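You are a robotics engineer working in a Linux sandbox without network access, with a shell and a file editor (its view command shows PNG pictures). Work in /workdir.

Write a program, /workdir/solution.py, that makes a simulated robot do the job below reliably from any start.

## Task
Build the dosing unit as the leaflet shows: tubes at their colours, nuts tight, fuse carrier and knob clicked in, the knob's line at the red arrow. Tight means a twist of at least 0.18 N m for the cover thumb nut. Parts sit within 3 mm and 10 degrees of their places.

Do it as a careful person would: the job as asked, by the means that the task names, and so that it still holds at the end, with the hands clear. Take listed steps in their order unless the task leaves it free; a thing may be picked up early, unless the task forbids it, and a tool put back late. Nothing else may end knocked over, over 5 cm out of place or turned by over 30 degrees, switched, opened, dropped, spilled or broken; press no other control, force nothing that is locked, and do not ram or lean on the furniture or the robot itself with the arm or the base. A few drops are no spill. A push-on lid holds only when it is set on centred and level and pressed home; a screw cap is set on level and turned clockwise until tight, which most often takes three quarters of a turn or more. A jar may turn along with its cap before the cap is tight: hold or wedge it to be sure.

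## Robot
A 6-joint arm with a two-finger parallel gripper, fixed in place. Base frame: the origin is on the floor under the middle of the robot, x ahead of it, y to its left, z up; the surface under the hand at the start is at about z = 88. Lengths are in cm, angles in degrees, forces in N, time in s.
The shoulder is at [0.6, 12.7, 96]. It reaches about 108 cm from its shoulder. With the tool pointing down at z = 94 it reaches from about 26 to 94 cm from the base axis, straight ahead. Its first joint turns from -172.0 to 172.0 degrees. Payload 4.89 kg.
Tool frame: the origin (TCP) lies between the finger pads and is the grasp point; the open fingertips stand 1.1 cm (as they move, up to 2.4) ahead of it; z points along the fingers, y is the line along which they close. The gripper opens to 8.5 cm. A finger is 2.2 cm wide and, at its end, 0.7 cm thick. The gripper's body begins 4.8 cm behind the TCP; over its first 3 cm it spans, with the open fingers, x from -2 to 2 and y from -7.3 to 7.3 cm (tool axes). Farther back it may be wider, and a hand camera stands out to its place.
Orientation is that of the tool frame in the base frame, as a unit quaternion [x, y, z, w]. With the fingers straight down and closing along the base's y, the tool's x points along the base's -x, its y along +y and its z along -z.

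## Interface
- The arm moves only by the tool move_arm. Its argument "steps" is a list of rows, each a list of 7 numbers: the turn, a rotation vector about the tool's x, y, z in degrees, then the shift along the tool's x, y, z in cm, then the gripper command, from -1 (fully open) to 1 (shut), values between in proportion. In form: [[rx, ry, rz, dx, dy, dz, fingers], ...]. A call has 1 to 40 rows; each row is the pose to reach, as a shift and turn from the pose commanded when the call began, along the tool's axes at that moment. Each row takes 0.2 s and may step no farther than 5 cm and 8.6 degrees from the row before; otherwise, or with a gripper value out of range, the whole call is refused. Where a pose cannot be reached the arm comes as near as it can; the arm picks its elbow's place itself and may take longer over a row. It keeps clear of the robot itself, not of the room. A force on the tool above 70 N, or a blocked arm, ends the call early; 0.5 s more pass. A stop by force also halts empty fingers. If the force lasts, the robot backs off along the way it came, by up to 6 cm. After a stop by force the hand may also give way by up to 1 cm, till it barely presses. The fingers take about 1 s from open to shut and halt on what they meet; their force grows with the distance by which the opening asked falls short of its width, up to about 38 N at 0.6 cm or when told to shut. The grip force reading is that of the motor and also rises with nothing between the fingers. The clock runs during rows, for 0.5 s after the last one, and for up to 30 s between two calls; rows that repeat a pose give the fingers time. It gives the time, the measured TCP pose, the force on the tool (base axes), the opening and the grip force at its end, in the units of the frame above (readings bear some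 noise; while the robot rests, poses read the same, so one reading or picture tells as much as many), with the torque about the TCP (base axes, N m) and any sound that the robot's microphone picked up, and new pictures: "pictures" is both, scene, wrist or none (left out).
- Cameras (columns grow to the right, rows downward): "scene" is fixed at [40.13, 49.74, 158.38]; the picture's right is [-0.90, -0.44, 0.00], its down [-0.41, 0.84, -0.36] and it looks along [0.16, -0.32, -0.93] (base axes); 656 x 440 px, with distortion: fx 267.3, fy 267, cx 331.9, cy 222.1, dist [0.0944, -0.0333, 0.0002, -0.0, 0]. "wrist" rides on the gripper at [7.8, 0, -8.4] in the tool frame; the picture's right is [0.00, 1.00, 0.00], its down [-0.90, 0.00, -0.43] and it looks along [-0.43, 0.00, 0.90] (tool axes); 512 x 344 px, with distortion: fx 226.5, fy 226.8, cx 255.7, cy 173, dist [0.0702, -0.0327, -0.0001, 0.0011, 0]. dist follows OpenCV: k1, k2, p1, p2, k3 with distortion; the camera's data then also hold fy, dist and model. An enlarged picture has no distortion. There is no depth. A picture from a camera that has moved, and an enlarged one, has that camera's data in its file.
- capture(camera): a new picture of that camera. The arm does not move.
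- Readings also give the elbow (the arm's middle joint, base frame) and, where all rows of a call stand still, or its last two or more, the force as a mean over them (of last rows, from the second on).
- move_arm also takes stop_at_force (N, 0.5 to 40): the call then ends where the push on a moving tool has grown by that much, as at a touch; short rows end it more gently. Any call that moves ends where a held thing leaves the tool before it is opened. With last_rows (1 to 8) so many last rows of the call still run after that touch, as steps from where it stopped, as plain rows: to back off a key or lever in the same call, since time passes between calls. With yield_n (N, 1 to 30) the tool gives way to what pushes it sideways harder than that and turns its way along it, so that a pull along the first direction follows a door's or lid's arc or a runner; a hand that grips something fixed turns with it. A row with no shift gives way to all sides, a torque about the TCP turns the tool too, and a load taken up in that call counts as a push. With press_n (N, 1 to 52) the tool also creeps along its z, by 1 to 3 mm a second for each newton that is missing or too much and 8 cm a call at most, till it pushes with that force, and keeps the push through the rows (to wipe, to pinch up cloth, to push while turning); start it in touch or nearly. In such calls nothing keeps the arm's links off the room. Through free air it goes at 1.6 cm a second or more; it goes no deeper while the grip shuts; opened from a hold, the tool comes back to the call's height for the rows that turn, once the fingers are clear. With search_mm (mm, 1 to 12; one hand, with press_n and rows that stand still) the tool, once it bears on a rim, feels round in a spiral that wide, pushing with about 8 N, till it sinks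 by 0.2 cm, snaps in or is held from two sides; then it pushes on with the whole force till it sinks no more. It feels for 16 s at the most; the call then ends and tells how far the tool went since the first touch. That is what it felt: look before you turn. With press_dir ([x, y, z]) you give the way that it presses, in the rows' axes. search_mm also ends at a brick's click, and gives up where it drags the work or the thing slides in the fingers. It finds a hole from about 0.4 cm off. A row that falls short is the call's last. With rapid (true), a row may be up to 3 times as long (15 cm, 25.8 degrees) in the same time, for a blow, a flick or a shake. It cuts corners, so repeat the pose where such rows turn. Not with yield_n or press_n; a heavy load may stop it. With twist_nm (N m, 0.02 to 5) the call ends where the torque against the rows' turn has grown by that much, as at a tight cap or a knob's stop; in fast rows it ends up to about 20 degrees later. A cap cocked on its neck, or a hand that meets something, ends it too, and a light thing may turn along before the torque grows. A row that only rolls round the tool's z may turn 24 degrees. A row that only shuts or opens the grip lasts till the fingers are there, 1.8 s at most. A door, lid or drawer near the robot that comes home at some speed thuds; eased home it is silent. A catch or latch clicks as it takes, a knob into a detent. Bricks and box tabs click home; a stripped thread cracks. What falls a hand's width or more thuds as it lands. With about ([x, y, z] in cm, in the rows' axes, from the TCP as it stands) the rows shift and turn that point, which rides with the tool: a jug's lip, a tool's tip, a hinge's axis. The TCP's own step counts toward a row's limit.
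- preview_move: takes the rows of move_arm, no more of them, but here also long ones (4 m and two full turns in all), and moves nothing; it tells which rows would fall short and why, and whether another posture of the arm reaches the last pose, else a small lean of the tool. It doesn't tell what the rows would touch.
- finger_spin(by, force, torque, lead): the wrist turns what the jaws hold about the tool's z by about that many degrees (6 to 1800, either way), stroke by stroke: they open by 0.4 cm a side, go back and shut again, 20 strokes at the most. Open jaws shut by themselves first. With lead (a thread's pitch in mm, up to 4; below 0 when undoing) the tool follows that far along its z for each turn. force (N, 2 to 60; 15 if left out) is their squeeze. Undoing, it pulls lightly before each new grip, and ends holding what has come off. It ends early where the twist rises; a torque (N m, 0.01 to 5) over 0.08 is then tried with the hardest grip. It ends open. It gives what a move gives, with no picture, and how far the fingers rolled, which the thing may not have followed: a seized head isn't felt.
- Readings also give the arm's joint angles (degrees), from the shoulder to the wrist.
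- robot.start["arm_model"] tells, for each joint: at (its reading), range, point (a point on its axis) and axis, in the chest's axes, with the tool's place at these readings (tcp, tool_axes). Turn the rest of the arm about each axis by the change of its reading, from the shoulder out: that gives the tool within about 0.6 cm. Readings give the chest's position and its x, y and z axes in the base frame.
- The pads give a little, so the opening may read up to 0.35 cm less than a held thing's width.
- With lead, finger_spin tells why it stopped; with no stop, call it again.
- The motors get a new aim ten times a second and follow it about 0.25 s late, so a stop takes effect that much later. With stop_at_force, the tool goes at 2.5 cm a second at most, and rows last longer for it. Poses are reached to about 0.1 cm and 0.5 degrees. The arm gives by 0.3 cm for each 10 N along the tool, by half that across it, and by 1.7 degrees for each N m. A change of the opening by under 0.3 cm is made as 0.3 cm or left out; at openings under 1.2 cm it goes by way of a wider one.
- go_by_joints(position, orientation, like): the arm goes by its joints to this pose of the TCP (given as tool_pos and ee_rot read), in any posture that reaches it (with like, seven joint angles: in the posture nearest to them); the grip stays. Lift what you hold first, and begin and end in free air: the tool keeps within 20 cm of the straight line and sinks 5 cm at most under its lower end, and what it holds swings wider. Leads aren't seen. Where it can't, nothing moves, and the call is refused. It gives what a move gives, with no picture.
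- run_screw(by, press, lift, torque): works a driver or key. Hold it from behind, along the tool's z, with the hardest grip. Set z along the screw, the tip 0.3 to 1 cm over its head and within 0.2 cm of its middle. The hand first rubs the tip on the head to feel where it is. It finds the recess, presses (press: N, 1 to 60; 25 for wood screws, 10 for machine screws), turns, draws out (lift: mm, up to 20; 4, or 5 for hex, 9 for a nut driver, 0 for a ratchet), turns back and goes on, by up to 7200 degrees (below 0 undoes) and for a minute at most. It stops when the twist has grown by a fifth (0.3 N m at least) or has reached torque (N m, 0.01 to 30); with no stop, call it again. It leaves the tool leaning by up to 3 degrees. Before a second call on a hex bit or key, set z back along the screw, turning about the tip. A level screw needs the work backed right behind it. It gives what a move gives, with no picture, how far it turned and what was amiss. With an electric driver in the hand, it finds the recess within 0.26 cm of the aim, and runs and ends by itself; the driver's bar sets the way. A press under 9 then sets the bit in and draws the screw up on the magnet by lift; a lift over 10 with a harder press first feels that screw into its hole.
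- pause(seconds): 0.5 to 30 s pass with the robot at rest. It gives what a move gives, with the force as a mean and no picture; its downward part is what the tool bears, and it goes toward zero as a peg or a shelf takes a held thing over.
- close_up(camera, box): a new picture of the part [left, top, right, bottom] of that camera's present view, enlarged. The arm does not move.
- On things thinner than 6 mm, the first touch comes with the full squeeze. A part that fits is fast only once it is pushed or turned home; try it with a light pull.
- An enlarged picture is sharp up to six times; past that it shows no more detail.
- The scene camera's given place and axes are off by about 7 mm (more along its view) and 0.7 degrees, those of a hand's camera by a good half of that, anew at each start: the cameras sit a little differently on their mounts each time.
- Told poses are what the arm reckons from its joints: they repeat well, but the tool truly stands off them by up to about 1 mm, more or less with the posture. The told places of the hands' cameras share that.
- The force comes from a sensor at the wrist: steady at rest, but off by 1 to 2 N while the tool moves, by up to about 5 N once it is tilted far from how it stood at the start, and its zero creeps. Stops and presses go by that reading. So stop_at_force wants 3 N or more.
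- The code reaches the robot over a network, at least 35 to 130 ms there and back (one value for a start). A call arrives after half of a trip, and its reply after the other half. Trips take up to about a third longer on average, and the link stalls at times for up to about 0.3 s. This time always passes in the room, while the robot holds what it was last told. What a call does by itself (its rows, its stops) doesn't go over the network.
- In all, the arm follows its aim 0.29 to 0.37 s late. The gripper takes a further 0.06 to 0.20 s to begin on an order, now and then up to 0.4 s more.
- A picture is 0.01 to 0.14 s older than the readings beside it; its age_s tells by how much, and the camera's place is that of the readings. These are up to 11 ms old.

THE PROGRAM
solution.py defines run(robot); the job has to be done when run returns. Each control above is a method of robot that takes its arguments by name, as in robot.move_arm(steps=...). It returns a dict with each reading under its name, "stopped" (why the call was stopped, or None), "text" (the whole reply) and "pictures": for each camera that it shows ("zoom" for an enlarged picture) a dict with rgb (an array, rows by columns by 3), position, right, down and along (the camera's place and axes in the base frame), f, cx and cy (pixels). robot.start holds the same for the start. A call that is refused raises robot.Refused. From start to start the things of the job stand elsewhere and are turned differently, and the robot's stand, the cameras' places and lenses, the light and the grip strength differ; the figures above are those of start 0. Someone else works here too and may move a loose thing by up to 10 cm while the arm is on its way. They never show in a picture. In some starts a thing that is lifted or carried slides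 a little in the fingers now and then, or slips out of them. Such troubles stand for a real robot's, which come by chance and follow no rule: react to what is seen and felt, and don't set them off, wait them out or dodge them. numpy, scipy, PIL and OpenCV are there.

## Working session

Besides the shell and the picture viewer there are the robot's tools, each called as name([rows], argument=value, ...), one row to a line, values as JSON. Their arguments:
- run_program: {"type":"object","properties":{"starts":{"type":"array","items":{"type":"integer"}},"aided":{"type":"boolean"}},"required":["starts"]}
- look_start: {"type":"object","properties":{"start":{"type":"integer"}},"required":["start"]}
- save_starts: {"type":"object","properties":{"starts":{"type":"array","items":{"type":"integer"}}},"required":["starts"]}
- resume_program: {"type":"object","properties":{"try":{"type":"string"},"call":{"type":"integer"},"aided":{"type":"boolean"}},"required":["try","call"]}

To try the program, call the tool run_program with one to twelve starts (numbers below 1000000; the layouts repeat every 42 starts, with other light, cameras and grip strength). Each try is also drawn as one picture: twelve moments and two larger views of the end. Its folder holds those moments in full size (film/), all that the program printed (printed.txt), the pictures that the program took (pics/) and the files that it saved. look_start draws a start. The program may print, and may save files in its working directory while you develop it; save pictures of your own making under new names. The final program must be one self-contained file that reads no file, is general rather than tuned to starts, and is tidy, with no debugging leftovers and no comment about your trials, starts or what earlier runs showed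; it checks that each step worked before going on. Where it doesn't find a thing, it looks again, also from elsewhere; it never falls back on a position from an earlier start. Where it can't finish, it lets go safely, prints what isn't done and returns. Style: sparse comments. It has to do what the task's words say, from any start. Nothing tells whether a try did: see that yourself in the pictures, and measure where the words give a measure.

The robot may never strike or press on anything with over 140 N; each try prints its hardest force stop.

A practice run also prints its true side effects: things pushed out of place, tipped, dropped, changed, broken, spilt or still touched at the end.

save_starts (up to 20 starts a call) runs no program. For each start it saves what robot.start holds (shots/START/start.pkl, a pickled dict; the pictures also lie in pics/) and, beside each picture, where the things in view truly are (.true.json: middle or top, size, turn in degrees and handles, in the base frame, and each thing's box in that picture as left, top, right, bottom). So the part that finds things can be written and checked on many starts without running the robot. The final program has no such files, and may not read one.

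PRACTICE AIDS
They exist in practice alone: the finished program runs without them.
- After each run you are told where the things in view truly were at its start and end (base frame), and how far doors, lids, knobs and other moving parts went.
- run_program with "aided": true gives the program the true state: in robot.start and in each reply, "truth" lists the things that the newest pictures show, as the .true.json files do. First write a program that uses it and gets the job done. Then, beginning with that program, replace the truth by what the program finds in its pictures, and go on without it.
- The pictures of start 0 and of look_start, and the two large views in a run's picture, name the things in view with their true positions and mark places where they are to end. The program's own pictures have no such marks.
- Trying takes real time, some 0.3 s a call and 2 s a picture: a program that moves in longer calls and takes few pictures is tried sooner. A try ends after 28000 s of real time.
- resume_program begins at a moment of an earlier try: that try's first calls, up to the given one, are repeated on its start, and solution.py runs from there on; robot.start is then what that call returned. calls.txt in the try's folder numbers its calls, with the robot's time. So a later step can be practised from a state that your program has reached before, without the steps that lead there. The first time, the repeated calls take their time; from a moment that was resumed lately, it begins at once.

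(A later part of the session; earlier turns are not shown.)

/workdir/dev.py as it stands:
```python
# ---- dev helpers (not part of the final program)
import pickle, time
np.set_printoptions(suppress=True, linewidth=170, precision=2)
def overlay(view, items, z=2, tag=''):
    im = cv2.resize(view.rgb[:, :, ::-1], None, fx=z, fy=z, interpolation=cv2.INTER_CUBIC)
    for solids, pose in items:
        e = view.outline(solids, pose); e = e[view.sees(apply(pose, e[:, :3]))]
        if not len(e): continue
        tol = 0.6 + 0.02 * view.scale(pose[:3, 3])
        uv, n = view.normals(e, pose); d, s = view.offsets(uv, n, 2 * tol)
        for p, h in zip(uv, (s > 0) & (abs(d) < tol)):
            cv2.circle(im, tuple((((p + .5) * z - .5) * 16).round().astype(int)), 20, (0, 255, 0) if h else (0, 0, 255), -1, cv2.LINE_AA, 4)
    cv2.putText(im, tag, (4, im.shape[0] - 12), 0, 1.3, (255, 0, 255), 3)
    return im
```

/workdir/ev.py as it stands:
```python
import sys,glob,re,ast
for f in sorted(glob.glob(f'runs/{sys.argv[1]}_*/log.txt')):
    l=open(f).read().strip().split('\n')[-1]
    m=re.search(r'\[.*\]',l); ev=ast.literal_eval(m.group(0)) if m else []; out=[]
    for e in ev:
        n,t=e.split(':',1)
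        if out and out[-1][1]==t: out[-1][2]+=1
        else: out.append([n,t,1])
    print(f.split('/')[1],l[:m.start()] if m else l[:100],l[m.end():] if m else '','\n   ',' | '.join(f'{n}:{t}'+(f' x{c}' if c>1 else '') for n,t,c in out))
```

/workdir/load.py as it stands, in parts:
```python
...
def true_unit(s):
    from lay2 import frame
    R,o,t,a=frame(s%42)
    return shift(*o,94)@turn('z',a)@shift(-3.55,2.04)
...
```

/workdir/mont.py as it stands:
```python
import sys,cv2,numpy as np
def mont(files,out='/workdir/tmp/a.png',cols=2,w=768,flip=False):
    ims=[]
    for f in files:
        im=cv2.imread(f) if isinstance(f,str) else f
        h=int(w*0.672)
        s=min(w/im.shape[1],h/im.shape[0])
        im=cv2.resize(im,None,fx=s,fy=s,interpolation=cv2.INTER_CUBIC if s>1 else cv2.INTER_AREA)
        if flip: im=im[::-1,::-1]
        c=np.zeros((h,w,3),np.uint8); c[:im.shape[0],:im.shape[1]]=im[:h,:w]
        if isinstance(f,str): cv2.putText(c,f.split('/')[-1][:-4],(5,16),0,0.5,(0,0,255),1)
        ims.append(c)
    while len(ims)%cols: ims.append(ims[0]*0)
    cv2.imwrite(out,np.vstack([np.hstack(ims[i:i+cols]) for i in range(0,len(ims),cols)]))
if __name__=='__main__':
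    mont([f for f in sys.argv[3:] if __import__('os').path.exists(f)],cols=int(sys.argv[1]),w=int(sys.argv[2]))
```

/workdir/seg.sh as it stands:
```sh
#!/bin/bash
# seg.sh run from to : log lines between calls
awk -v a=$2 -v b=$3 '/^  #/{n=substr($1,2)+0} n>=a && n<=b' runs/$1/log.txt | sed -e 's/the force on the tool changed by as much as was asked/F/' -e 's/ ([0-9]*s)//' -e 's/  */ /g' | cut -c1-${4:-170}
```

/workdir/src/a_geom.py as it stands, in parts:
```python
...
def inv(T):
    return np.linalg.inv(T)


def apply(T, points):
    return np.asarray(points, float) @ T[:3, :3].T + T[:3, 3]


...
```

run_program(starts=[211,213,215,219,224,229,235,240], aided=true)

```text
start 211: the program ran to its end; ended at 1625 s after 852 calls; force stops 0; side effects: none; picture: runs/025_start211/film.png
truly, at the start (base frame, cm): pump rotor middle [41.4, 76.7, 90.2], turned 25.0 degrees; pump roller middle [17.5, 66.7, 90.0], turned -45.0 degrees; pump roller middle [38.0, 74.4, 90.0], turned 16.0 degrees; detergent tube cartridge middle [26.1, 91.3, 90.0], turned -135.0 degrees; pump cover middle [57.6, 19.1, 89.7], turned 12.0 degrees; pump rotor middle [47.4, 70.7, 90.2], turned 55.0 degrees; pump roller middle [25.4, 79.4, 90.0], turned 48.0 degrees; pump roller middle [31.1, 80.5, 90.0], turned 144.0 degrees; softener tube cartridge middle [10.5, 75.7, 90.0], turned -135.0 degrees; pump cover middle [68.7, 29.2, 90.0], turned 149.0 degrees; pump rotor middle [60.6, 59.0, 90.2], turned 31.0 degrees; pump roller middle [45.3, 66.4, 90.0], turned -131.0 degrees; pump roller middle [35.9, 78.4, 90.0], turned 102.0 degrees; bleach tube cartridge middle [18.3, 83.5, 90.0], turned -135.0 degrees; pump cover middle [75.5, 46.6, 90.0], turned -18.0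 degrees; cover thumb nut middle [58.9, 43.6, 89.9], turned -45.0 degrees
truly, at the end (base frame, cm): pump rotor middle [31.6, 65.2, 95.1], turned -45.0 degrees; pump roller middle [49.5, 49.8, 95.3], turned -60.0 degrees; detergent tube cartridge middle [30.5, 64.1, 95.6], turned -45.0 degrees; pump cover middle [39.9, 56.7, 98.2], turned -63.0 degrees; pump rotor middle [39.9, 56.9, 95.1], turned 135.0 degrees; pump roller middle [38.7, 55.6, 95.3], turned 32.0 degrees; pump roller middle [30.4, 64.0, 95.3], turned 142.0 degrees; softener tube cartridge middle [38.9, 55.8, 95.6], turned -45.0 degrees; pump cover middle [48.8, 49.0, 97.4], turned -45.0 degrees; pump rotor middle [48.3, 48.5, 95.1], turned -45.0 degrees; pump roller middle [41.2, 58.2, 95.3], turned -116.0 degrees; pump roller middle [32.9, 66.5, 95.3], turned 101.0 degrees; bleach tube cartridge middle [47.2, 47.5, 95.6], turned -45.0 degrees; pump cover middle [32.1, 65.7, 97.4], turned -46.0 degrees; cover thumb nut middle [51.5, 51.8, 98.2], turned -63.0 degrees; cover thumb nut middle [34.8, 68.5, 98.2], turned -162.0 degrees
                                                                                                                                                                                                                                                                                                                                                                                                                                                                                                                                                                                                                                                                                                                                                                                                                                                                                                                                                                                                                                                                                                                                                                                                                                                                                                                             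                                                                                                                                                                                                                                                                                                                                                                                                                                                                                                                                                                                                                                                                                                                                                                                                                                                                                                                                                                                                                                                                                                                                                                                                                                                            DONE 20 15

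start 213: the program ran to its end; ended at 943 s after 503 calls; force stops 0; side effects: none; picture: runs/025_start213/film.png
truly, at the start (base frame, cm): pump rotor middle [55.5, 62.6, 90.2], turned 25.0 degrees; pump roller middle [31.6, 52.5, 90.0], turned -45.0 degrees; pump roller middle [35.1, 56.1, 90.0], turned -45.0 degrees; detergent tube cartridge middle [40.2, 77.1, 90.0], turned -135.0 degrees; pump cover middle [59.8, 12.2, 89.5], turned 67.0 degrees; pump rotor middle [57.9, 56.2, 90.2], turned -137.0 degrees; pump roller middle [60.3, 51.1, 90.0], turned -24.0 degrees; pump roller middle [52.1, 67.4, 90.0], turned 82.0 degrees; softener tube cartridge middle [24.7, 61.6, 90.0], turned -135.0 degrees; pump cover middle [81.5, 17.2, 90.0], turned -180.0 degrees; pump rotor middle [65.7, 48.6, 90.2], turned 35.0 degrees; pump roller middle [43.5, 68.9, 90.0], turned 18.0 degrees; pump roller middle [51.7, 60.0, 90.0], turned -100.0 degrees; bleach tube cartridge middle [32.5, 69.4, 90.0], turned -135.0 degrees; pump cover middle [87.0, 29.3, 90.0], turned 45.0 degrees; cover thumb nut middle [70.7, 28.1, 89.9], turned 89.0 degrees
truly, at the end (base frame, cm): pump rotor middle [45.7, 51.1, 95.1], turned -44.0 degrees; pump roller middle [44.5, 49.8, 95.3], turned -4.0 degrees; pump roller middle [52.8, 41.5, 95.3], turned -59.0 degrees; detergent tube cartridge middle [44.6, 50.1, 95.6], turned -45.0 degrees; pump cover middle [62.9, 34.9, 97.4], turned -44.0 degrees; pump rotor middle [62.4, 34.4, 95.1], turned 135.0 degrees; pump roller middle [61.2, 33.2, 95.3], turned -12.0 degrees; pump roller middle [47.0, 52.4, 95.3], turned -36.0 degrees; softener tube cartridge middle [52.9, 41.6, 95.6], turned -45.0 degrees; pump cover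 middle [54.5, 43.3, 97.4], turned -46.0 degrees; pump rotor middle [54.1, 42.8, 95.1], turned -45.0 degrees; pump roller middle [55.3, 44.0, 95.3], turned 0.0 degrees; pump roller middle [63.7, 35.7, 95.3], turned -88.0 degrees; bleach tube cartridge middle [61.3, 33.3, 95.6], turned -45.0 degrees; pump cover middle [46.2, 51.7, 97.4], turned -45.0 degrees; cover thumb nut middle [57.3, 46.0, 98.2], turned 98.0 degrees
                                                                                                                                                                                                                                                                                                                                                                                                                                                                                                                                                                                                                                                                                                                                                                                                                                                                                                                                                                                                                                                                                                                                                                                                                                                                                                                                                                                                                                                                                                                                                                                                                                                                                                                                                                                                                                                                                                                                                                                                                                                        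                                                                                                                                                                                                                                                                                                                                                                                                                                                                                                                                  DONE 20 5

start 215: the program ran to its end; ended at 891 s after 494 calls; force stops 0; side effects: none; picture: runs/025_start215/film.png
truly, at the start (base frame, cm): pump rotor middle [56.7, 52.9, 90.2], turned 66.0 degrees; pump roller middle [31.6, 52.5, 90.0], turned -45.0 degrees; pump roller middle [42.3, 61.5, 90.0], turned -56.0 degrees; detergent tube cartridge middle [40.2, 77.1, 90.0], turned -135.0 degrees; pump cover middle [63.7, 11.3, 89.6], turned 145.0 degrees; pump rotor middle [61.2, 58.1, 90.2], turned 24.0 degrees; pump roller middle [36.4, 56.1, 90.0], turned 178.0 degrees; pump roller middle [51.5, 60.9, 90.0], turned 116.0 degrees; softener tube cartridge middle [24.7, 61.6, 90.0], turned -135.0 degrees; pump cover middle [81.8, 18.9, 90.0], turned -47.0 degrees; pump rotor middle [64.4, 50.3, 90.2], turned -52.0 degrees; pump roller middle [55.9, 64.2, 90.0], turned 80.0 degrees; pump roller middle [54.7, 58.9, 90.0], turned 127.0 degrees; bleach tube cartridge middle [32.5, 69.4, 90.0], turned -135.0 degrees; pump cover middle [92.4, 32.3, 89.9], turned -7.0 degrees; cover thumb nut middle [73.0, 29.5, 89.9], turned -45.0 degrees
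truly, at the end (base frame, cm): pump rotor middle [62.4, 34.4, 95.1], turned 135.0 degrees; pump roller middle [44.4, 49.9, 95.3], turned -45.0 degrees; pump roller middle [55.4, 44.1, 95.3], turned -89.0 degrees; detergent tube cartridge middle [44.6, 50.0, 95.6], turned -45.0 degrees; pump cover middle [54.6, 43.2, 97.4], turned -45.0 degrees; pump rotor middle [45.7, 51.1, 95.1], turned -46.0 degrees; pump roller middle [52.8, 41.5, 95.3], turned -140.0 degrees; pump roller middle [63.7, 35.7, 95.3], turned 22.0 degrees; softener tube cartridge middle [53.0, 41.7, 95.6], turned -45.0 degrees; pump cover middle [46.2, 51.6, 97.4], turned -45.0 degrees; pump rotor middle [54.1, 42.8, 95.1], turned -45.0 degrees; pump roller middle [47.0, 52.4, 95.3], turned 69.0 degrees; pump roller middle [61.2, 33.1, 95.3], turned 98.0 degrees; bleach tube cartridge middle [61.4, 33.3, 95.6], turned -45.0 degrees; pump cover middle [62.9, 34.8, 97.4], turned -45.0 degrees; cover thumb nut middle [65.7, 37.6, 98.2], turned -63.0 degrees
                                                                                                                                                                                                                                                                                                                                                                                                                                                                                                                                                                                                                                                                                                                                                                                                                                                                                                                                                                                                                                                                                                                                                                                                                                                                                                                                                                                                              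                                                                                                                                                                                                                                                                                                                                                                                                                                                                                                                                                                                                                                                                                                                                                                                                                                                                                                                                                                                                                                                                                                                                                                            DONE 20 9

start 219: the program ran to its end; ended at 803 s after 446 calls; force stops 0; side effects: none; picture: runs/025_start219/film.png
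truly, at the start (base frame, cm): pump rotor middle [77.4, 7.3, 90.2], turned 152.0 degrees; pump roller middle [59.5, 19.8, 90.0], turned -90.0 degrees; pump roller middle [64.5, 19.8, 90.0], turned -90.0 degrees; detergent tube cartridge middle [83.0, 31.1, 90.0], turned -180.0 degrees; pump cover middle [50.4, -27.6, 89.5], turned 118.0 degrees; pump rotor middle [83.5, 1.5, 90.2], turned 10.0 degrees; pump roller middle [69.5, 19.8, 90.0], turned -90.0 degrees; pump roller middle [74.5, 19.8, 90.0], turned -90.0 degrees; softener tube cartridge middle [51.4, 32.6, 88.8], turned -174.0 degrees; pump cover middle [72.0, -35.8, 90.0], turned 0.0 degrees; pump rotor middle [78.2, -12.4, 90.2], turned -165.0 degrees; pump roller middle [78.6, 16.3, 90.0], turned 153.0 degrees; pump roller middle [83.5, 17.1, 90.0], turned 144.0 degrees; bleach tube cartridge middle [72.0, 31.1, 90.0], turned -180.0 degrees; pump cover middle [84.6, -36.5, 90.0], turned 41.0 degrees; cover thumb nut middle [73.2, -26.9, 89.9], turned 106.0 degrees
truly, at the end (base frame, cm): pump rotor middle [68.5, -3.0, 95.1], turned -89.0 degrees; pump roller middle [66.7, -3.0, 95.3], turned -105.0 degrees; pump roller middle [66.7, -14.9, 95.3], turned -113.0 degrees; detergent tube cartridge middle [66.9, 8.8, 95.6], turned -90.0 degrees; pump cover middle [69.1, -3.0, 97.4], turned -90.0 degrees; pump rotor middle [68.5, 8.8, 95.1], turned 91.0 degrees; pump roller middle [70.3, -3.0, 95.3], turned 103.0 degrees; pump roller middle [70.3, -14.8, 95.3], turned 22.0 degrees; softener tube cartridge middle [66.9, -2.9, 95.6], turned -90.0 degrees; pump cover middle [69.1, 8.8, 97.4], turned -90.0 degrees; pump rotor middle [68.5, -14.8, 95.1], turned 91.0 degrees; pump roller middle [70.3,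 8.8, 95.3], turned 151.0 degrees; pump roller middle [66.7, 8.8, 95.3], turned 147.0 degrees; bleach tube cartridge middle [67.0, -14.8, 95.6], turned -90.0 degrees; pump cover middle [69.2, -14.8, 97.4], turned -90.0 degrees; cover thumb nut middle [73.1, 8.8, 98.2], turned 133.0 degrees
                                                                                                                                                                                                                                                                                                                                                                                                                                                                                                                                                                                                                                                                                                                                                                                                                                                                                                                                                                                                                                                                                                                                                                                                                                                                                                                                                                                                                                                                                                                                                                                                                                                                                                                                                                                                                                                                                                                                                                                                                                                                                                                                                                                             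                                                                                                                                                                                                                                                                                                                                                                                             DONE 20 3

start 224: the program ran to its end; ended at 1537 s after 746 calls; force stops 0; side effects: none; picture: runs/025_start224/film.png
truly, at the start (base frame, cm): pump rotor middle [69.6, -54.4, 90.2], turned 32.0 degrees; pump roller middle [52.2, -31.5, 88.8], turned 34.0 degrees; pump roller middle [61.7, -64.6, 90.0], turned 144.0 degrees; detergent tube cartridge middle [80.7, -43.8, 90.0], turned 135.0 degrees; pump cover middle [11.9, -74.0, 89.9], turned 121.0 degrees; pump rotor middle [57.5, -68.7, 90.2], turned -56.0 degrees; pump roller middle [73.5, -48.0, 90.0], turned -160.0 degrees; pump roller middle [59.3, -60.3, 90.0], turned 62.0 degrees; softener tube cartridge middle [60.4, -19.2, 88.8], turned 116.0 degrees; pump cover middle [25.6, -83.3, 90.0], turned -45.0 degrees; pump rotor middle [53.4, -75.1, 90.2], turned 165.0 degrees; pump roller middle [66.5, -61.2, 90.0], turned 25.0 degrees; pump roller middle [66.7, -41.8, 90.0], turned -108.0 degrees; bleach tube cartridge middle [72.9, -36.0, 90.0], turned 135.0 degrees; pump cover middle [32.9, -90.6, 90.0], turned -45.0 degrees; cover thumb nut middle [30.9, -74.3, 89.9], turned -46.0 degrees
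truly, at the end (base frame, cm): pump rotor middle [54.7, -49.3, 95.1], turned 46.0 degrees; pump roller middle [45.0, -56.4, 95.3], turned 33.0 degrees; pump roller middle [53.4, -48.0, 95.3], turned 145.0 degrees; detergent tube cartridge middle [53.6, -48.1, 95.6], turned -135.0 degrees; pump cover middle [46.7, -58.1, 97.4], turned -135.0 degrees; pump rotor middle [46.3, -57.6, 95.1], turned -135.0 degrees; pump roller middle [39.2, -67.3, 95.3], turned -159.0 degrees; pump roller middle [47.5, -58.9, 95.3], turned 84.0 degrees; softener tube cartridge middle [45.1, -56.5, 95.6], turned -135.0 degrees; pump cover middle [55.1, -49.8, 97.4], turned -135.0 degrees; pump rotor middle [38.0, -66.0, 95.1], turned -136.0 degrees; pump roller middle [55.9, -50.5, 95.3], turned 24.0 degrees; pump roller middle [36.7, -64.7, 95.3], turned -111.0 degrees; bleach tube cartridge middle [36.8, -64.9, 95.6], turned -135.0 degrees; pump cover middle [24.7, -78.2, 89.6], turned 26.0 degrees; cover thumb nut middle [57.9, -52.5, 98.2], turned 8.0 degrees
                                                                                                                                                                                                                                                                                                                                                                                                                                                                                                                                                                                                                                                                                                                                                                                                                                                                                                                                                                                                                                                                                                                                                                                                                                                                                                                                                                                          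                                                                                                                                                                                                                                                                                                                                                                                                                                                                                                                                                                                                                                                                                                                                                                                                                                                                                                                                                                                                                                                                                                                                                                                               DONE 20 16

start 229: the program ran to its end; ended at 1197 s after 1150 calls; force stops 0; side effects: none; picture: runs/025_start229/film.png
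truly, at the start (base frame, cm): pump rotor middle [73.5, 20.0, 90.2], turned 28.0 degrees; pump roller middle [56.8, 18.9, 88.8], turned -110.0 degrees; pump roller middle [77.9, 22.9, 90.0], turned 93.0 degrees; detergent tube cartridge middle [88.0, 31.1, 90.0], turned -180.0 degrees; pump cover middle [56.9, -30.9, 89.5], turned 88.0 degrees; pump rotor middle [88.6, -0.5, 90.2], turned -127.0 degrees; pump roller middle [81.8, -0.5, 90.0], turned 42.0 degrees; pump roller middle [89.5, 22.8, 90.0], turned 115.0 degrees; softener tube cartridge middle [66.0, 31.1, 90.0], turned 180.0 degrees; pump cover middle [77.0, -35.8, 90.0], turned 0.0 degrees; pump rotor middle [83.5, -14.7, 90.2], turned 140.0 degrees; pump roller middle [87.1, 16.4, 90.0], turned -106.0 degrees; pump roller middle [82.1, 12.2, 90.0], turned 120.0 degrees; bleach tube cartridge middle [77.0, 31.1, 90.0], turned -180.0 degrees; pump cover middle [90.6, -37.5, 90.0], turned 104.0 degrees; cover thumb nut middle [77.5, -25.8, 89.9], turned -90.0 degrees
truly, at the end (base frame, cm): pump rotor middle [73.5, -14.8, 95.1], turned -90.0 degrees; pump roller middle [75.3, -3.0, 95.3], turned -124.0 degrees; pump roller middle [93.6, 15.8, 88.8], turned -102.0 degrees; detergent tube cartridge middle [88.0, 31.1, 90.0], turned 180.0 degrees; pump cover middle [56.9, -30.9, 89.5], turned 88.0 degrees; pump rotor middle [73.5, 8.8, 95.1], turned -90.0 degrees; pump roller middle [81.8, -0.5, 90.0], turned 42.0 degrees; pump roller middle [71.7, 8.8, 95.3], turned 177.0 degrees; softener tube cartridge middle [66.0, 31.1, 90.0], turned 180.0 degrees; pump cover middle [77.0, -35.8, 90.0], turned 0.0 degrees; pump rotor middle [73.5, -3.0, 95.1], turned 90.0 degrees; pump roller middle [75.3,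 8.8, 95.3], turned -112.0 degrees; bleach tube cartridge middle [77.0, 31.1, 90.0], turned 180.0 degrees; pump cover middle [90.6, -37.5, 90.0], turned 104.0 degrees; cover thumb nut middle [77.5, -25.8, 89.9], turned -90.0 degrees; cover thumb nut middle [83.3, -25.8, 89.9], turned -90.0 degrees
                                                                                                                                                                                                                                                                                                                                                                                                                                                                                                                                                                                                                                                                                                                                                                                                                                                                                                                                                                                                                                                                                                                                                                                                                                                                                                                                                                                                                                                                                                                                                                                                                                                                                                                                                                                                                                                                                                                                                                                                                                                                                                                                                                                     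                                                                                                                                                                                                                                                                                                                                                                                          AssertionError() 6 4

start 235: the program ran to its end; ended at 1093 s after 580 calls; force stops 0; side effects: none; picture: runs/025_start235/film.png
truly, at the start (base frame, cm): pump rotor middle [40.5, -62.6, 90.2], turned 155.0 degrees; pump roller middle [14.7, -48.5, 88.8], turned 48.0 degrees; pump roller middle [45.3, -67.5, 90.0], turned -41.0 degrees; detergent tube cartridge middle [66.5, -43.8, 90.0], turned 135.0 degrees; pump cover middle [4.2, -76.0, 90.0], turned -45.0 degrees; pump rotor middle [50.1, -61.6, 90.2], turned 133.0 degrees; pump roller middle [47.3, -55.8, 90.0], turned 139.0 degrees; pump roller middle [52.8, -55.0, 90.0], turned 22.0 degrees; softener tube cartridge middle [39.3, -26.2, 88.8], turned -139.0 degrees; pump cover middle [11.4, -83.3, 90.0], turned -45.0 degrees; pump rotor middle [33.5, -69.9, 90.2], turned 133.0 degrees; pump roller middle [58.0, -52.1, 90.0], turned -106.0 degrees; pump roller middle [46.8, -43.3, 90.0], turned -113.0 degrees; bleach tube cartridge middle [58.7, -36.0, 90.0], turned 135.0 degrees; pump cover middle [18.4, -92.8, 90.0], turned -41.0 degrees; cover thumb nut middle [18.9, -76.6, 89.9], turned -135.0 degrees
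truly, at the end (base frame, cm): pump rotor middle [23.8, -65.9, 95.1], turned 45.0 degrees; pump roller middle [33.5, -58.9, 95.3], turned 64.0 degrees; pump roller middle [25.0, -67.2, 95.3], turned -82.0 degrees; detergent tube cartridge middle [39.4, -48.2, 95.6], turned -135.0 degrees; pump cover middle [32.7, -58.1, 97.4], turned -135.0 degrees; pump rotor middle [40.5, -49.3, 95.1], turned 46.0 degrees; pump roller middle [39.2, -48.1, 95.3], turned 133.0 degrees; pump roller middle [41.8, -50.6, 95.3], turned 12.0 degrees; softener tube cartridge middle [31.1, -56.6, 95.6], turned -135.0 degrees; pump cover middle [41.0, -49.8, 97.4], turned -135.0 degrees; pump rotor middle [32.2, -57.7, 95.1], turned 45.0 degrees; pump roller middle [30.9, -56.4, 95.3], turned -113.0 degrees; pump roller middle [22.5, -64.7, 95.3], turned 158.0 degrees; bleach tube cartridge middle [22.7, -64.9, 95.6], turned -135.0 degrees; pump cover middle [24.3, -66.4, 97.4], turned -135.0 degrees; cover thumb nut middle [35.4, -60.9, 98.2], turned -112.0 degrees
                                                                                                                                                                                                                                                                                                                                                                                                                                                                                                                                                                                                                                                                                                                                                                                                                                                                                                                                                                                                                                                                                                                                                                                                                                                                                                                                                                                         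                                                                                                                                                                                                                                                                                                                                                                                                                                                                                                                                                                                                                                                                                                                                                                                                                                                                                                                                                                                                                                                                                                                                                                                                 DONE 20 5

start 240: the program ran to its end; ended at 1462 s after 1150 calls; force stops 0; side effects: none; picture: runs/025_start240/film.png
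truly, at the start (base frame, cm): pump rotor middle [69.7, -55.5, 90.2], turned -65.0 degrees; pump roller middle [52.3, -26.0, 88.8], turned 13.0 degrees; pump roller middle [65.9, -40.0, 90.0], turned 122.0 degrees; detergent tube cartridge middle [84.2, -40.2, 90.0], turned 135.0 degrees; pump cover middle [12.7, -76.2, 89.8], turned 120.0 degrees; pump rotor middle [63.6, -59.3, 90.2], turned -145.0 degrees; pump roller middle [70.0, -37.9, 90.0], turned -142.0 degrees; pump roller middle [68.2, -43.5, 90.0], turned -150.0 degrees; softener tube cartridge middle [68.7, -24.7, 90.0], turned 135.0 degrees; pump cover middle [29.1, -79.8, 90.0], turned -45.0 degrees; pump rotor middle [49.4, -68.9, 90.2], turned -45.0 degrees; pump roller middle [67.9, -50.8, 90.0], turned 172.0 degrees; pump roller middle [74.5, -48.0, 90.0], turned -36.0 degrees; bleach tube cartridge middle [76.4, -32.5, 90.0], turned 135.0 degrees; pump cover middle [34.2, -92.7, 90.0], turned -118.0 degrees; cover thumb nut middle [34.6, -71.3, 89.9], turned 47.0 degrees
truly, at the end (base frame, cm): pump rotor middle [49.8, -54.1, 95.1], turned -135.0 degrees; pump roller middle [59.5, -47.0, 95.3], turned -1.0 degrees; pump roller middle [72.6, -60.3, 88.8], turned -47.0 degrees; detergent tube cartridge middle [84.2, -40.2, 90.0], turned 135.0 degrees; pump cover middle [12.7, -76.2, 89.8], turned 120.0 degrees; pump rotor middle [58.2, -45.8, 95.1], turned -135.0 degrees; pump roller middle [48.6, -52.8, 95.3], turned -171.0 degrees; pump roller middle [40.2, -61.2, 95.3], turned 137.0 degrees; softener tube cartridge middle [68.7, -24.7, 90.0], turned 135.0 degrees; pump cover middle [29.1, -79.8, 90.0], turned -45.0 degrees; pump rotor middle [41.5, -62.4, 95.1], turned 45.0 degrees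; pump roller middle [56.9, -44.5, 95.3], turned 167.0 degrees; pump roller middle [51.1, -55.3, 95.3], turned -57.0 degrees; bleach tube cartridge middle [76.4, -32.5, 90.0], turned 135.0 degrees; pump cover middle [34.2, -92.7, 90.0], turned -118.0 degrees; cover thumb nut middle [34.6, -71.3, 89.9], turned 47.0 degrees
                                                                                                                                                                                                                                                                                                                                                                                                                                                                                                                                                                                                                                                                                                                                                                                                                                                                                                                                                                                                                                                                                                                                                                                                                                                                                                                                                                                                                                                                                                                                                                                                                                                                                                                                                                                                                                                                                                                                                                                                                                                                                                                                                            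                                                                                                                                                                                                                                                                                                                                                                                                                   AssertionError() 8 9
```

```bash
cd /workdir; python3 ev.py 025 | cut -c1-900; grep -h "^follow" runs/025*/log.txt | awk '{$2="";print}' | sed 's/  */ /g' | sort | uniq -c | sort -rn | cut -c1-120 | head -20
```

```text
025_start211 END DONE 20   real 2961 cpu 243 
    230:blue tube: it did not go on | 233:blue tube slid 0.3/-1 | 299:cover: TESTDROP | 377:nut: TESTDROP | 437:nut: it did not go on x10 | 771:STUCK the nut did not go on
025_start213 END DONE 20   real 1599 cpu 113 
    115:roller slid 1.2/6 | 135:roller: it did not go on | 138:roller slid 0.7/-2 | 173:roller: it did not go on | 185:roller: it is no longer there
025_start215 END DONE 20   real 1597 cpu 164 
    183:roller: the fingers did not close on it | 233:blue tube slid 0.4/0 | 266:yellow tube slid 0.5/1 | 281:cover: TESTDROP x2 | 338:cover: there was no room to take it | 370:GUTTER | 371:nut: TESTDROP x2
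025_start219 END DONE 20   real 1361 cpu 83 
    158:ORIGIN | 186:roller: it did not go on | 195:FOLLOWED left 0.02/-0.01
025_start224 END DONE 20   real 2460 cpu 492 
    110:roller: it is no longer there | 222:blue tube slid 1.2/3 | 229:blue tube slid 0.9/0 | 278:cover slid 0.3/0 | 296:cover slid 0.5/1 | 312:cover: TESTDROP | 431:STUCK no cover is in sight | 433:ORIGIN | 464:nut: it did not go on | 473:FOLLOWED left 0.04/0.01 | 527:GUTTER | 528:nut: TESTDROP | 576:knob: it left the fingers | 602:knob: it is no longer there | 701:STUCK no knob is in sight | 706:fuse: it is no longer there
025_start229 END AssertionError() 6   real 2051 cpu 556 
    117:GUTTER | 118:roller: TESTDROP | 538:roller: it is no longer there | 999:roller: TESTDROP
025_start235 END DONE 20   real 1826 cpu 234 
    59:: the arm was stopped on its way | 272:cover: TESTDROP x2 | 406:knob: TESTDROP | 575:STUCK the fuse did not go on
025_start240 END AssertionError() 8   real 2467 cpu 648 
    86:rotor: it is no longer there | 157:ORIGIN | 185:roller: it did not go on | 194:FOLLOWED left 0.01/-0.01 | 235:GUTTER | 236:roller: TESTDROP | 525:roller: there was no room to take it | 938:roller: the fingers met something | 1115:roller: it is no longer there
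     13 follow [ 0. -0. -0. 0. 0. 0.] left [ 0. -0. -0. 0. 0. 0.]
      6 follow [-0. -0. 0. 0. -0. 0.] left [-0. -0. 0. 0. -0. 0.]
      4 follow [ 0. 0. 0. 0. 0. -0.] left [ 0. -0.04 -0. 0. -0. 0.01]
      4 follow [ 0. -0. 0. -0. 0. -0.] left [ 0. -0.01 -0.01 -0. -0. -0.01]
      3 follow [ 0. 0. 0. 0. 0. -0.] left [ 0. 0. 0. 0. 0. -0.]
      3 follow [ 0. 0. 0. -0. 0. -0.] left [ 0. 0. 0. -0. 0. -0.]
      3 follow [ 0. 0. 0. -0. -0. -0.] left [ 0. 0. 0. -0. -0. -0.]
      2 follow [-0. -0. -0. 0. 0. -0.] left [-0. -0. -0. 0. 0. -0.]
      1 follow [-0.25 0.38 -0.01 0. -0. -0.17] left [-0.01 -0.02 -0.01 0. -0. -0.01]
      1 follow [-0. -0. 0. -0. 0. -0.] left [-0. -0. 0. -0. 0. -0.]
      1 follow [ 0.65 0.28 -0. 0. -0. 0.56] left [ 0. -0.04 -0. 0. -0. 0.01]
      1 follow [ 0.57 -0.38 -0.01 -0. -0. 1.46] left [ 0. -0.01 -0.01 -0. -0. -0.01]
```

```bash
cd /workdir && ./seg.sh 025_start235 405 500 150 | grep -v "^ #" | head -70; ./seg.sh 025_start235 56 61 260
```

```text
MISHAP 406 it left the fingers
follow 410 [ 0. 0. 0. -0. -0. -0.] left [ 0. 0. 0. -0. -0. -0.]
glance 412 ['knob']
examine 413 knob [ 0.3 -8.4 4. ] [ 2.55 -8.24 0. ] yaw157.3 tilt0.0 0.58
anyhow 413 knob [ 0.45 -8.32 2.79] yaw55.3 tilt0.5 0.95
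plan 1.0 w2.4 [ 0.46 -8.32 3.94] yaw10 lean1 tip [ 0. -0. 0.45] -> [-9.4 -5.9 0.2] yaw-0.0 tilt0.0
examine 415 knob [ 0.5 -8.3 3.9] [ 1.89 -7.76 -0. ] yaw177.0 tilt0.0 0.54
anyhow 415 knob [ 0.43 -8.29 2.84] yaw55.6 tilt0.9 0.97
plan 1.0 w2.4 [ 0.45 -8.3 3.99] yaw11 lean1 tip [ 0. -0. 0.3] -> [-9.4 -5.9 0.2] yaw-0.0 tilt0.0
hold 422 knob [ 0. -0.02 0. -0.08 -0.08 0.16] 0.88
unit [ 0.03 -0.02 0. ] 0.85
lowered 0.05
unit [ 0.04 -0.02 0.01] 0.93
seated 429 knob [ 0.03 -0. -0.07 0.41 0.44 -0.1 ] 0.88
===== fuse [-9.4 5.9 0. ] call 429 real 1404 cpu 146
plan 19.2 w2.45 [ -4.2 -24.56 -3.96] yaw-9 lean0 tip [0. 0.1 1.23] -> [-19.29 -11.01 -5.16] yaw30.0 tilt90.0
examine 432 fuse [ -4.2 -24.6 -4. ] [ -3.97 -22.62 -3.96] yaw81.1 tilt90.0 0.82
plan 19.1 w2.45 [ -4.27 -24.57 -3.96] yaw-9 lean0 tip [-0. -0.1 1.23] -> [-19.29 -11.01 -5.16] yaw30.0 tilt90.0
hold 439 fuse [ 0. 0.03 0. -0.04 -0.27 0.21] 0.83
lowered -0.01
plan 25.0 w2.45 [-21. -12. -5.16] yaw-60 lean0 tip [-0. -0.1 1.23] -> [-19.29 -11.01 -5.16] yaw30.0 tilt90.0
examine 445 fuse [-21. -12. -5.2] [-19.31 -11.02 -5.15] yaw29.6 tilt90.0 0.78
anyhow 445 fuse [-19.31 -11.01 -5.12] yaw29.7 tilt90.6 0.80
plan 25.0 w2.45 [-21.03 -12. -5.15] yaw-60 lean0 tip [-0. -0.1 1.23] -> [-19.29 -11.01 -5.16] yaw30.0 tilt90.0
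hold 451 fuse [-0.02 0.04 0. 0.02 -0.06 -0.12] 0.87
lowered 0.02
plan 25.0 w2.45 [-21. -12. -5.16] yaw-60 lean0 tip [-0. -0.1 1.23] -> [-19.29 -11.01 -5.16] yaw30.0 tilt90.0
examine 457 fuse [-21. -12. -5.2] [-19.32 -11.03 -5.15] yaw29.3 tilt90.0 0.78
anyhow 457 fuse [-19.32 -11.01 -5.12] yaw29.8 tilt91.0 0.82
plan 25.0 w2.45 [-21.05 -12. -5.15] yaw-61 lean0 tip [-0. -0.1 1.23] -> [-19.29 -11.01 -5.16] yaw30.0 tilt90.0
hold 463 fuse [-0.05 -0. 0. -0.25 -0.18 -0.1 ] 0.88
lowered -0.03
plan 25.0 w2.45 [-21. -12. -5.16] yaw-60 lean0 tip [-0. -0.1 1.23] -> [-19.29 -11.01 -5.16] yaw30.0 tilt90.0
examine 469 fuse [-21. -12. -5.2] [-19.3 -11. -5.15] yaw29.4 tilt90.0 0.78
anyhow 469 fuse [-19.3 -10.98 -5.11] yaw29.7 tilt90.8 0.82
plan 25.0 w2.45 [-21.02 -11.96 -5.15] yaw-61 lean0 tip [-0. -0.1 1.23] -> [-19.29 -11.01 -5.16] yaw30.0 tilt90.0
hold 475 fuse [ 0.02 -0.04 0.01 -0.37 -0.05 0.26] 0.9
lowered 0.01
plan 25.0 w2.45 [-21. -12. -5.16] yaw-60 lean0 tip [-0. -0.1 1.23] -> [-19.29 -11.01 -5.16] yaw30.0 tilt90.0
examine 481 fuse [-21. -12. -5.2] [-19.28 -11.03 -5.15] yaw30.1 tilt90.1 0.81
anyhow 481 fuse [-19.29 -11.01 -5.1 ] yaw30.2 tilt90.5 0.83
plan 25.0 w2.45 [-20.99 -12.03 -5.15] yaw-60 lean0 tip [-0. -0.1 1.23] -> [-19.29 -11.01 -5.16] yaw30.0 tilt90.0
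hold 487 fuse [ 0.01 -0.02 0. -0.21 0.55 0.22] 0.84
lowered 0.01
plan 25.0 w2.45 [-21. -12. -5.16] yaw-60 lean0 tip [-0. -0.1 1.23] -> [-19.29 -11.01 -5.16] yaw30.0 tilt90.0
examine 493 fuse [-21. -12. -5.2] [-19.27 -10.98 -5.15] yaw29.8 tilt90.0 0.77
anyhow 493 fuse [-19.27 -10.96 -5.12] yaw29.9 tilt90.6 0.80
plan 25.0 w2.45 [-20.99 -11.96 -5.15] yaw-60 lean0 tip [ 0. -0.1 1.23] -> [-19.29 -11.01 -5.16] yaw30.0 tilt90.0
hold 499 fuse [-0.08 0.07 0. 0.02 0.84 -0.46] 0.87
 #59 t54 steps=11 [-20.38 -26.85 11.97] y0 l0 j-64 F[1.0, 0.1, -0.5] M0.01 w8.5 g0.1 out of reach, approached as far as the arm can: row 10 (row 10: the arm would meet the robot's body; short by 3.2 cm and 0.0 degrees)
MISHAP 59 the arm was stopped on its way
glance 60 ['cover', 'nut']
examine 61 cover [ -6.9 -32.8 -4.5] [ -6.68 -33.53 -4.96] yaw90.1 tilt0.2 0.79
examine 62 cover [ 3.3 -32.8 -4.5] [ 3.75 -33.54 -5.04] yaw90.0 tilt0.3 0.81
examine 63 nut [ 3.2 -22.9 -3.9] [ 4. -22.81 -4.8 ] yaw-2.8 tilt0.0 0.92
===== rotor [ 0. 11.8 0.06] call 63 real 103 cpu 21
plan 1.4 w1.6 [15.52 9.94 -3.45] yaw88 lean0 tip [-0. 0. 0.5] -> [ 0. 11.8 0.06] yaw180.0 tilt0.0
```

```bash
cd /workdir && ./seg.sh 025_start224 311 431 130 | grep -E "^(examine|anyhow)" | awk '$NF>0.42' | head -20; echo; ./seg.sh 025_start224 566 604 190 | grep -v "^glance" | cut -c1-190 | head -60; grep study runs/025_start224/log.txt; python3 -c "
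exec(open('load.py').read()); print(apply(inv(true_unit(224)),[24.7,-78.2,89.6]), apply(inv(true_unit(229)),[93.6,15.8,88.8]), apply(inv(true_unit(240)),[72.6,-60.3,88.8]))"
```

```text
anyhow 334 cover [ -7.78 -22.86 -3.02] yaw-90.2 tilt30.1 0.48
anyhow 349 cover [ 8.85 -16.32 -4.15] yaw-179.9 tilt38.7 0.52
examine 362 cover [ -5.9 -22.8 -4.5] [ -7.63 -23.01 -4.69] yaw90.0 tilt0.7 0.52
anyhow 362 cover [ -6.47 -20.95 -1.96] yaw63.5 tilt57.9 0.49
examine 365 cover [ -7.4 -21.8 -4.5] [ -6.45 -21.85 -4.8 ] yaw-180.0 tilt0.3 0.48
anyhow 383 cover [ 6.03 -18.62 -4.33] yaw74.5 tilt30.0 0.45
anyhow 409 cover [ 13.56 -47.02 -1.64] yaw-88.8 tilt9.9 0.43

 #566 t1175 steps=3 [ 4.62 -11.8 10.2 ] y-40 l0 j12 F[0.1, 0.7, -0.1] M0.03 w3.08 g0.0 
 #567 t1176 steps=1 [ 4.61 -11.81 10.21] y-40 l0 j12 F[0.6, 0.9, 0.1] M0.03 w8.49 g0.1 
unit [0.04 0.02 0. ] 0.84
seated 568 nut [ 0.03 0.02 0.07 -0.19 0.27 -0.38] 0.83
===== knob [-9.4 -5.9 0.2] call 568 real 1939 cpu 370
plan 1.3 w2.4 [ 17.18 -17.35 -3.65] yaw-38 lean10 tip [-0.06 0.11 0.46] -> [-9.4 -5.9 0.2] yaw-0.0 tilt0.0
 #569 t1180 steps=7 [ 16.93 -17.08 3.01] y-38 l10 j11 F[0.2, 1.0, 0.6] M0.05 w5.41 g0.0 
 #570 t1181 steps=2 stop_a=10 [ 16.95 -17.07 2.06] y-38 l10 j11 F[-0.4, 0.7, 1.0] M0.06 w5.41 g0.0 
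examine 571 knob [ 17.2 -17.4 -3.6] [ 17.96 -16.96 -4.81] yaw-157.6 tilt0.0 0.86
plan 1.3 w2.4 [ 17.96 -16.96 -3.66] yaw-23 lean10 tip [-0.09 0.09 0.46] -> [-9.4 -5.9 0.2] yaw-0.0 tilt0.0
 #572 t1184 steps=5 stop_a=10 [ 17.7 -16.78 2.05] y-22 l10 j-5 F[0.1, 1.0, 0.5] M0.03 w3.4 g0.0 
 #573 t1186 steps=1 stop_a=8 [ 17.68 -16.76 -1.94] y-22 l10 j-5 F[0.4, 0.8, 1.0] M0.03 w3.36 g0.1 
 #574 t1188 steps=3 [ 17.68 -16.76 -1.89] y-22 l10 j-5 F[0.1, 0.0, 2.1] M0.04 w2.28 g30.7 
 #575 t1190 steps=3 [ 17.71 -16.82 2.04] y-22 l10 j-5 F[0.3, 0.7, -0.1] M0.01 w2.28 g31.0 
 #576 t1193 steps=28 [ 5.25 -11.91 10.04] y50 l2 j-79 F[0.5, 0.3, 0.3] M0.03 w0.0 g25.4 heard: thud | stopped in row 15: the held thing left the tool
MISHAP 576 it left the fingers
 #577 t1195 steps=3 [ 5.21 -11.9 10.05] y50 l2 j-79 F[0.2, 0.3, 0.4] M0.04 w0.6 g0.0 
 #578 t1196 steps=2 [ 5.22 -11.87 12.02] y50 l2 j-79 F[-0.1, 0.8, -0.3] M0.02 w0.6 g0.0 
 #579 t1200 steps=11 [-6.98 0.02 14.97] y0 l0 j-24 F[0.0, 0.5, -0.1] M0.03 w8.51 g0.0 
follow 580 [ 0. 0. 0. 0. 0. -0.] left [ 0. -0.04 -0. 0. -0. 0.01]
 #581 t1204 steps=8 [ 5.25 -11.97 11.98] y0 l0 j-28 F[-0.4, 1.0, 0.5] M0.03 w8.51 g0.0 
examine 583 knob [12. -9.6 -3.7] [12.08 -9.56 -3. ] yaw13.9 tilt180.0 0.87
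plan 38.2 w2.479542531443573 [12.08 -9.56 -4.15] yaw-15 lean0 tip [ 0. -0. 1.5] -> [ -3. -32. -3.] yaw-6.1 tilt180.0
 #584 t1216 steps=7 [12.08 -9.58 1.91] y-15 l0 j-10 F[-0.1, 0.9, 0.4] M0.04 w5.52 g0.2 
examine 585 knob [12.1 -9.6 -4.2] [12.13 -9.58 -3.02] yaw-6.0 tilt180.0 0.87
anyhow 585 knob [12.14 -9.58 -3.04] yaw45.9 tilt179.1 0.84
plan 38.3 w2.457275024552453 [12.13 -9.58 -4.17] yaw-15 lean0 tip [-0. -0. 1.5] -> [ -3. -32. -3.] yaw-26.0 tilt180.0
 #586 t1229 steps=4 stop_a=10 [12.08 -9.59 1.9 ] y-15 l0 j-9 F[-0.1, 0.8, 0.6] M0.05 w3.45 g0.2 
 #587 t1231 steps=1 stop_a=8 [12.13 -9.56 -2.15] y-15 l0 j-9 F[0.0, 0.2, 0.8] M0.05 w3.45 g0.0 
 #588 t1233 steps=3 [12.13 -9.56 -2.13] y-15 l0 j-10 F[-0.1, 0.6, 0.9] M0.04 w2.37 g30.5 
 #589 t1234 steps=3 [12.15 -9.57 1.88] y-15 l0 j-10 F[0.9, 0.4, 0.0] M0.03 w2.37 g31.0 
 #590 t1237 steps=10 [ -2.98 -31.99 4.44] y-35 l0 j-9 F[0.6, 0.7, 0.3] M0.04 w2.37 g30.8 
 #591 t1240 steps=3 stop_a=10 [ -3.06 -32.04 -0.45] y-35 l1 j-9 F[-2.0, 0.9, 3.8] M0.08 w2.32 g30.8 
hold 592 knob [ 0.01 0.01 0. -0.08 0.3 -4.18] 0.82
 #593 t1242 steps=2 [ -3.04 -32.07 -0.45] y-39 l1 j-5 F[-1.9, 0.0, 3.9] M0.08 w2.32 g30.5 
hold 594 knob [-0.02 0. 0. 0.03 0.04 0.08] 0.78
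 #595 t1243 steps=1 [ -3.03 -32.07 -0.44] y-39 l1 j-5 F[-2.0, 0.0, 4.2] M0.08 w2.32 g31.0 
 #596 t1244 steps=7 stop_a=4 [ -2.97 -32.03 -0.43] y-39 l1 j-5 F[-0.6, 1.1, 2.1] M0.06 w2.32 g30.5 stopped in row 3: F
lowered 1.68
 #597 t1246 steps=3 [ -2.96 -31.93 -0.46] y-39 l1 j-5 F[0.2, 1.0, 0.3] M0.04 w2.92 g0.1 
 #598 t1247 steps=3 [ -2.96 -31.92 3.47] y-39 l0 j-5 F[0.0, 0.7, -0.4] M0.03 w2.92 g0.1 
plan 53.6 w2.4 [ -3. -32. -4.15] yaw-30 lean0 tip [0. 0. 1.55] -> [-21. -32. -4.2] yaw120.0 tilt180.0
 #599 t1256 steps=5 [ -3.05 -31.99 1.83] y-30 l1 j-14 F[0.6, 0.3, 0.9] M0.07 w5.41 g0.0 
examine 600 knob [ -3. -32. -4.1] 0.00
anyhow 600 knob [ -3.24 -31.8 -2.3 ] yaw160.6 tilt117.2 0.55
plan 28.2 w2.4 [ -2.28 -32.13 -2.83] yaw-17 lean8 tip [ 0.33 -0.19 1.29] -> [-20. -31.43 -4.75] yaw30.0 tilt90.0
 #601 t1265 steps=6 [ -1.93 -31.75 3.1 ] y-17 l8 j-23 F[0.0, 0.2, -0.2] M0.04 w5.45 g0.1 
examine 602 knob [ -2.3 -32.1 -2.8] 0.00
anyhow 602 knob [ -3.21 -31.88 -2.2 ] yaw163.1 tilt125.2 0.34
MISHAP 602 it is no longer there
 #603 t1270 steps=3 [ -1.94 -31.74 3.1 ] y-17 l8 j-23 F[0.1, 0.6, -0.3] M0.04 w6.12 g0.1 
 #604 t1271 steps=3 [ -1.8 -31.44 7.08] y-17 l8 j-23 F[0.6, 0.9, 0.0] M0.04 w6.12 g0.1 
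study (('blue', 'pink', 'yellow'), np.float64(-1.877985534098766e-15)) [ 46.3  -57.61  94.04  -0.    -0.   -44.96]
[ -0.72 -29.86  -4.4 ] [20.15 18.76 -5.2 ] [20.49 11.72 -5.2 ]
```

View /workdir/runs/025_start224/film.png

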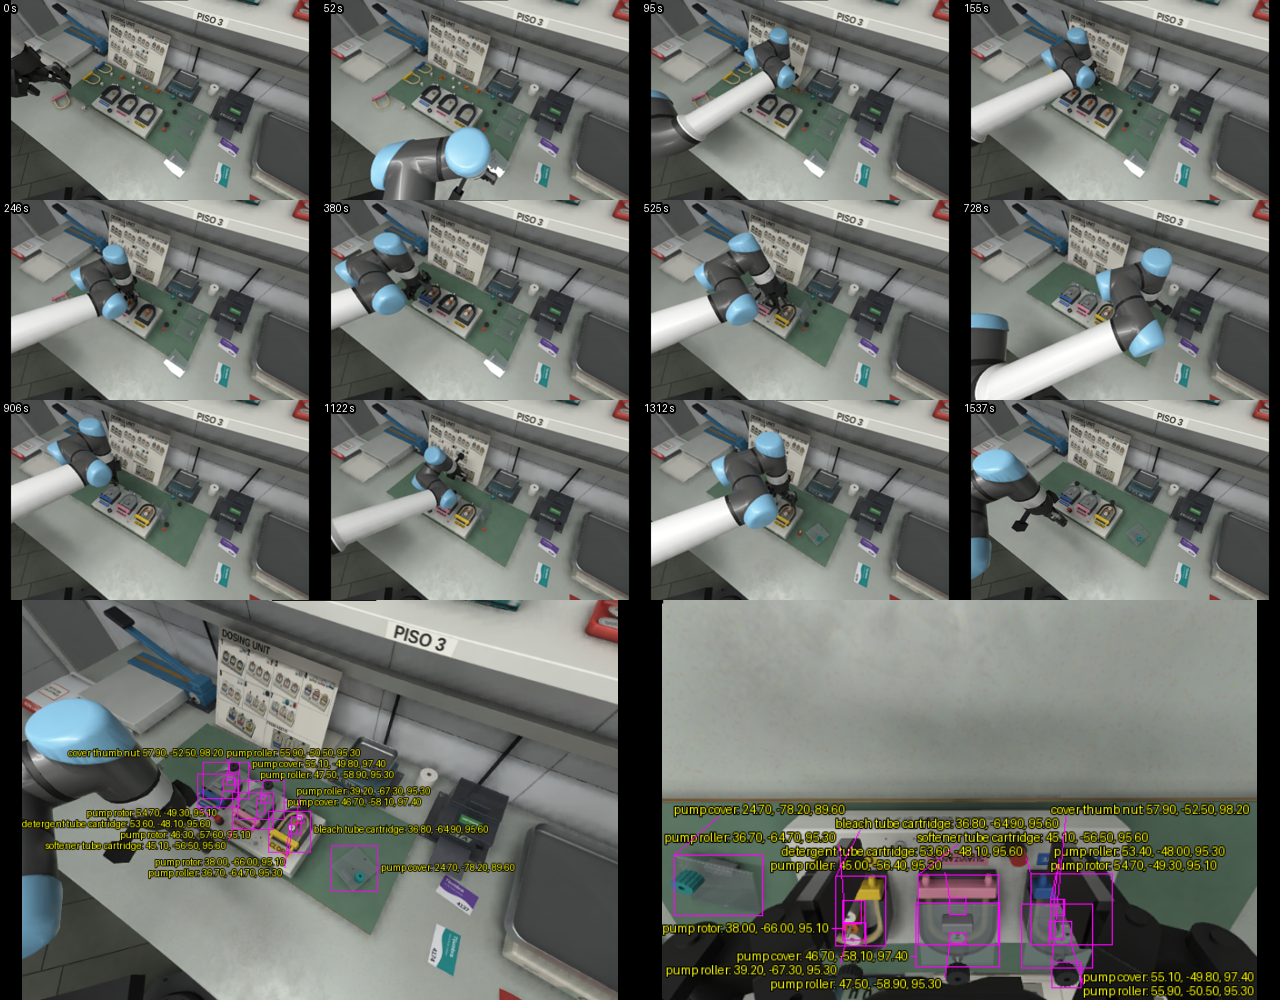

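```bash
cd /workdir && ./seg.sh 025_start224 311 431 130 | grep -E "^(examine|glance)" | awk '{ if($1=="glance") printf "\nG%s", $2; else printf " %s(%s %s %s)%s", $2,$4,$5,$6,$NF}' | cut -c1-200 | head -40; python3 mont.py 3 500 $(ls runs/025_start224/o03*_gl.jpg | head -6)
```

```text
G318 319([ -7.5 -23.)0.26 320([10.5 10.9 -4.5])0.19 321([15.5 19.6 -4.5])0.26 322([ -6.3 -25.4)0.23
G324 325([ -7.2 -23.2)0.23 326([15.3 18.9 -4.5])0.26
G328 329([ 26.6 -21.)0.00 330([ 7.2 -22.2)0.28 331([ 28.2 -18.7)0.00
G333 334([ -7.5 -21.5)0.37
G336
G338 339([15.3 2.5 -4.5])0.00
G341 342([ 9. -18.4)0.13
G344
G346 347([ 13.1 -48.9)0.00 348([ 11.7 -15.2)0.35 349([ 10. -11.7)0.15 350([ -3.4 -20.8)0.13
G352
G354
G356 357([12.3 34.5 -4.5])0.25
G359 360([11.3 12.4 -4.5])0.21 361([ 8.6 -15.8)0.25 362([ -5.9 -22.8)0.52
G364 365([ -7.4 -21.8)0.48 366([ 7.9 12.1)0.08 367([10.3 15. -4.5])0.02 368([13.5 22.6 -4.5])0.27
G370 371([14.7 21.3 -4.5])0.20
G373 374([ 13.9 -14.4)0.25 375([ 2.5 -18.4)0.12
G377
G379 380([ 10.4 -13.5)0.36 381([ 3.8 -17.5)0.38 382([ 27.5 -18.3)0.00 383([ 7.7 -14.8)0.25
G385 386([ -5.5 -23.3)0.24
G388
G390
G392
G394
G396
G398 399([ -7.6 -25.4)0.22
G401 402([ -7.5 -25.5)0.15
G404 405([ -7.1 -22.4)0.23 406([ 27.4 -22.9)0.00 407([ 7. -21.)0.23 408([ -6.1 -24.7)0.17 409([ 14.7 -46.8)0.00
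G411 412([ 6.9 -26.)0.27
G414
G416
G418 419([ 13.3 -48.8)0.00 420([ 12.7 -51.2)0.00
G422 423([ 15.7 -47.5)0.00
G425
G427
G429
G431
```

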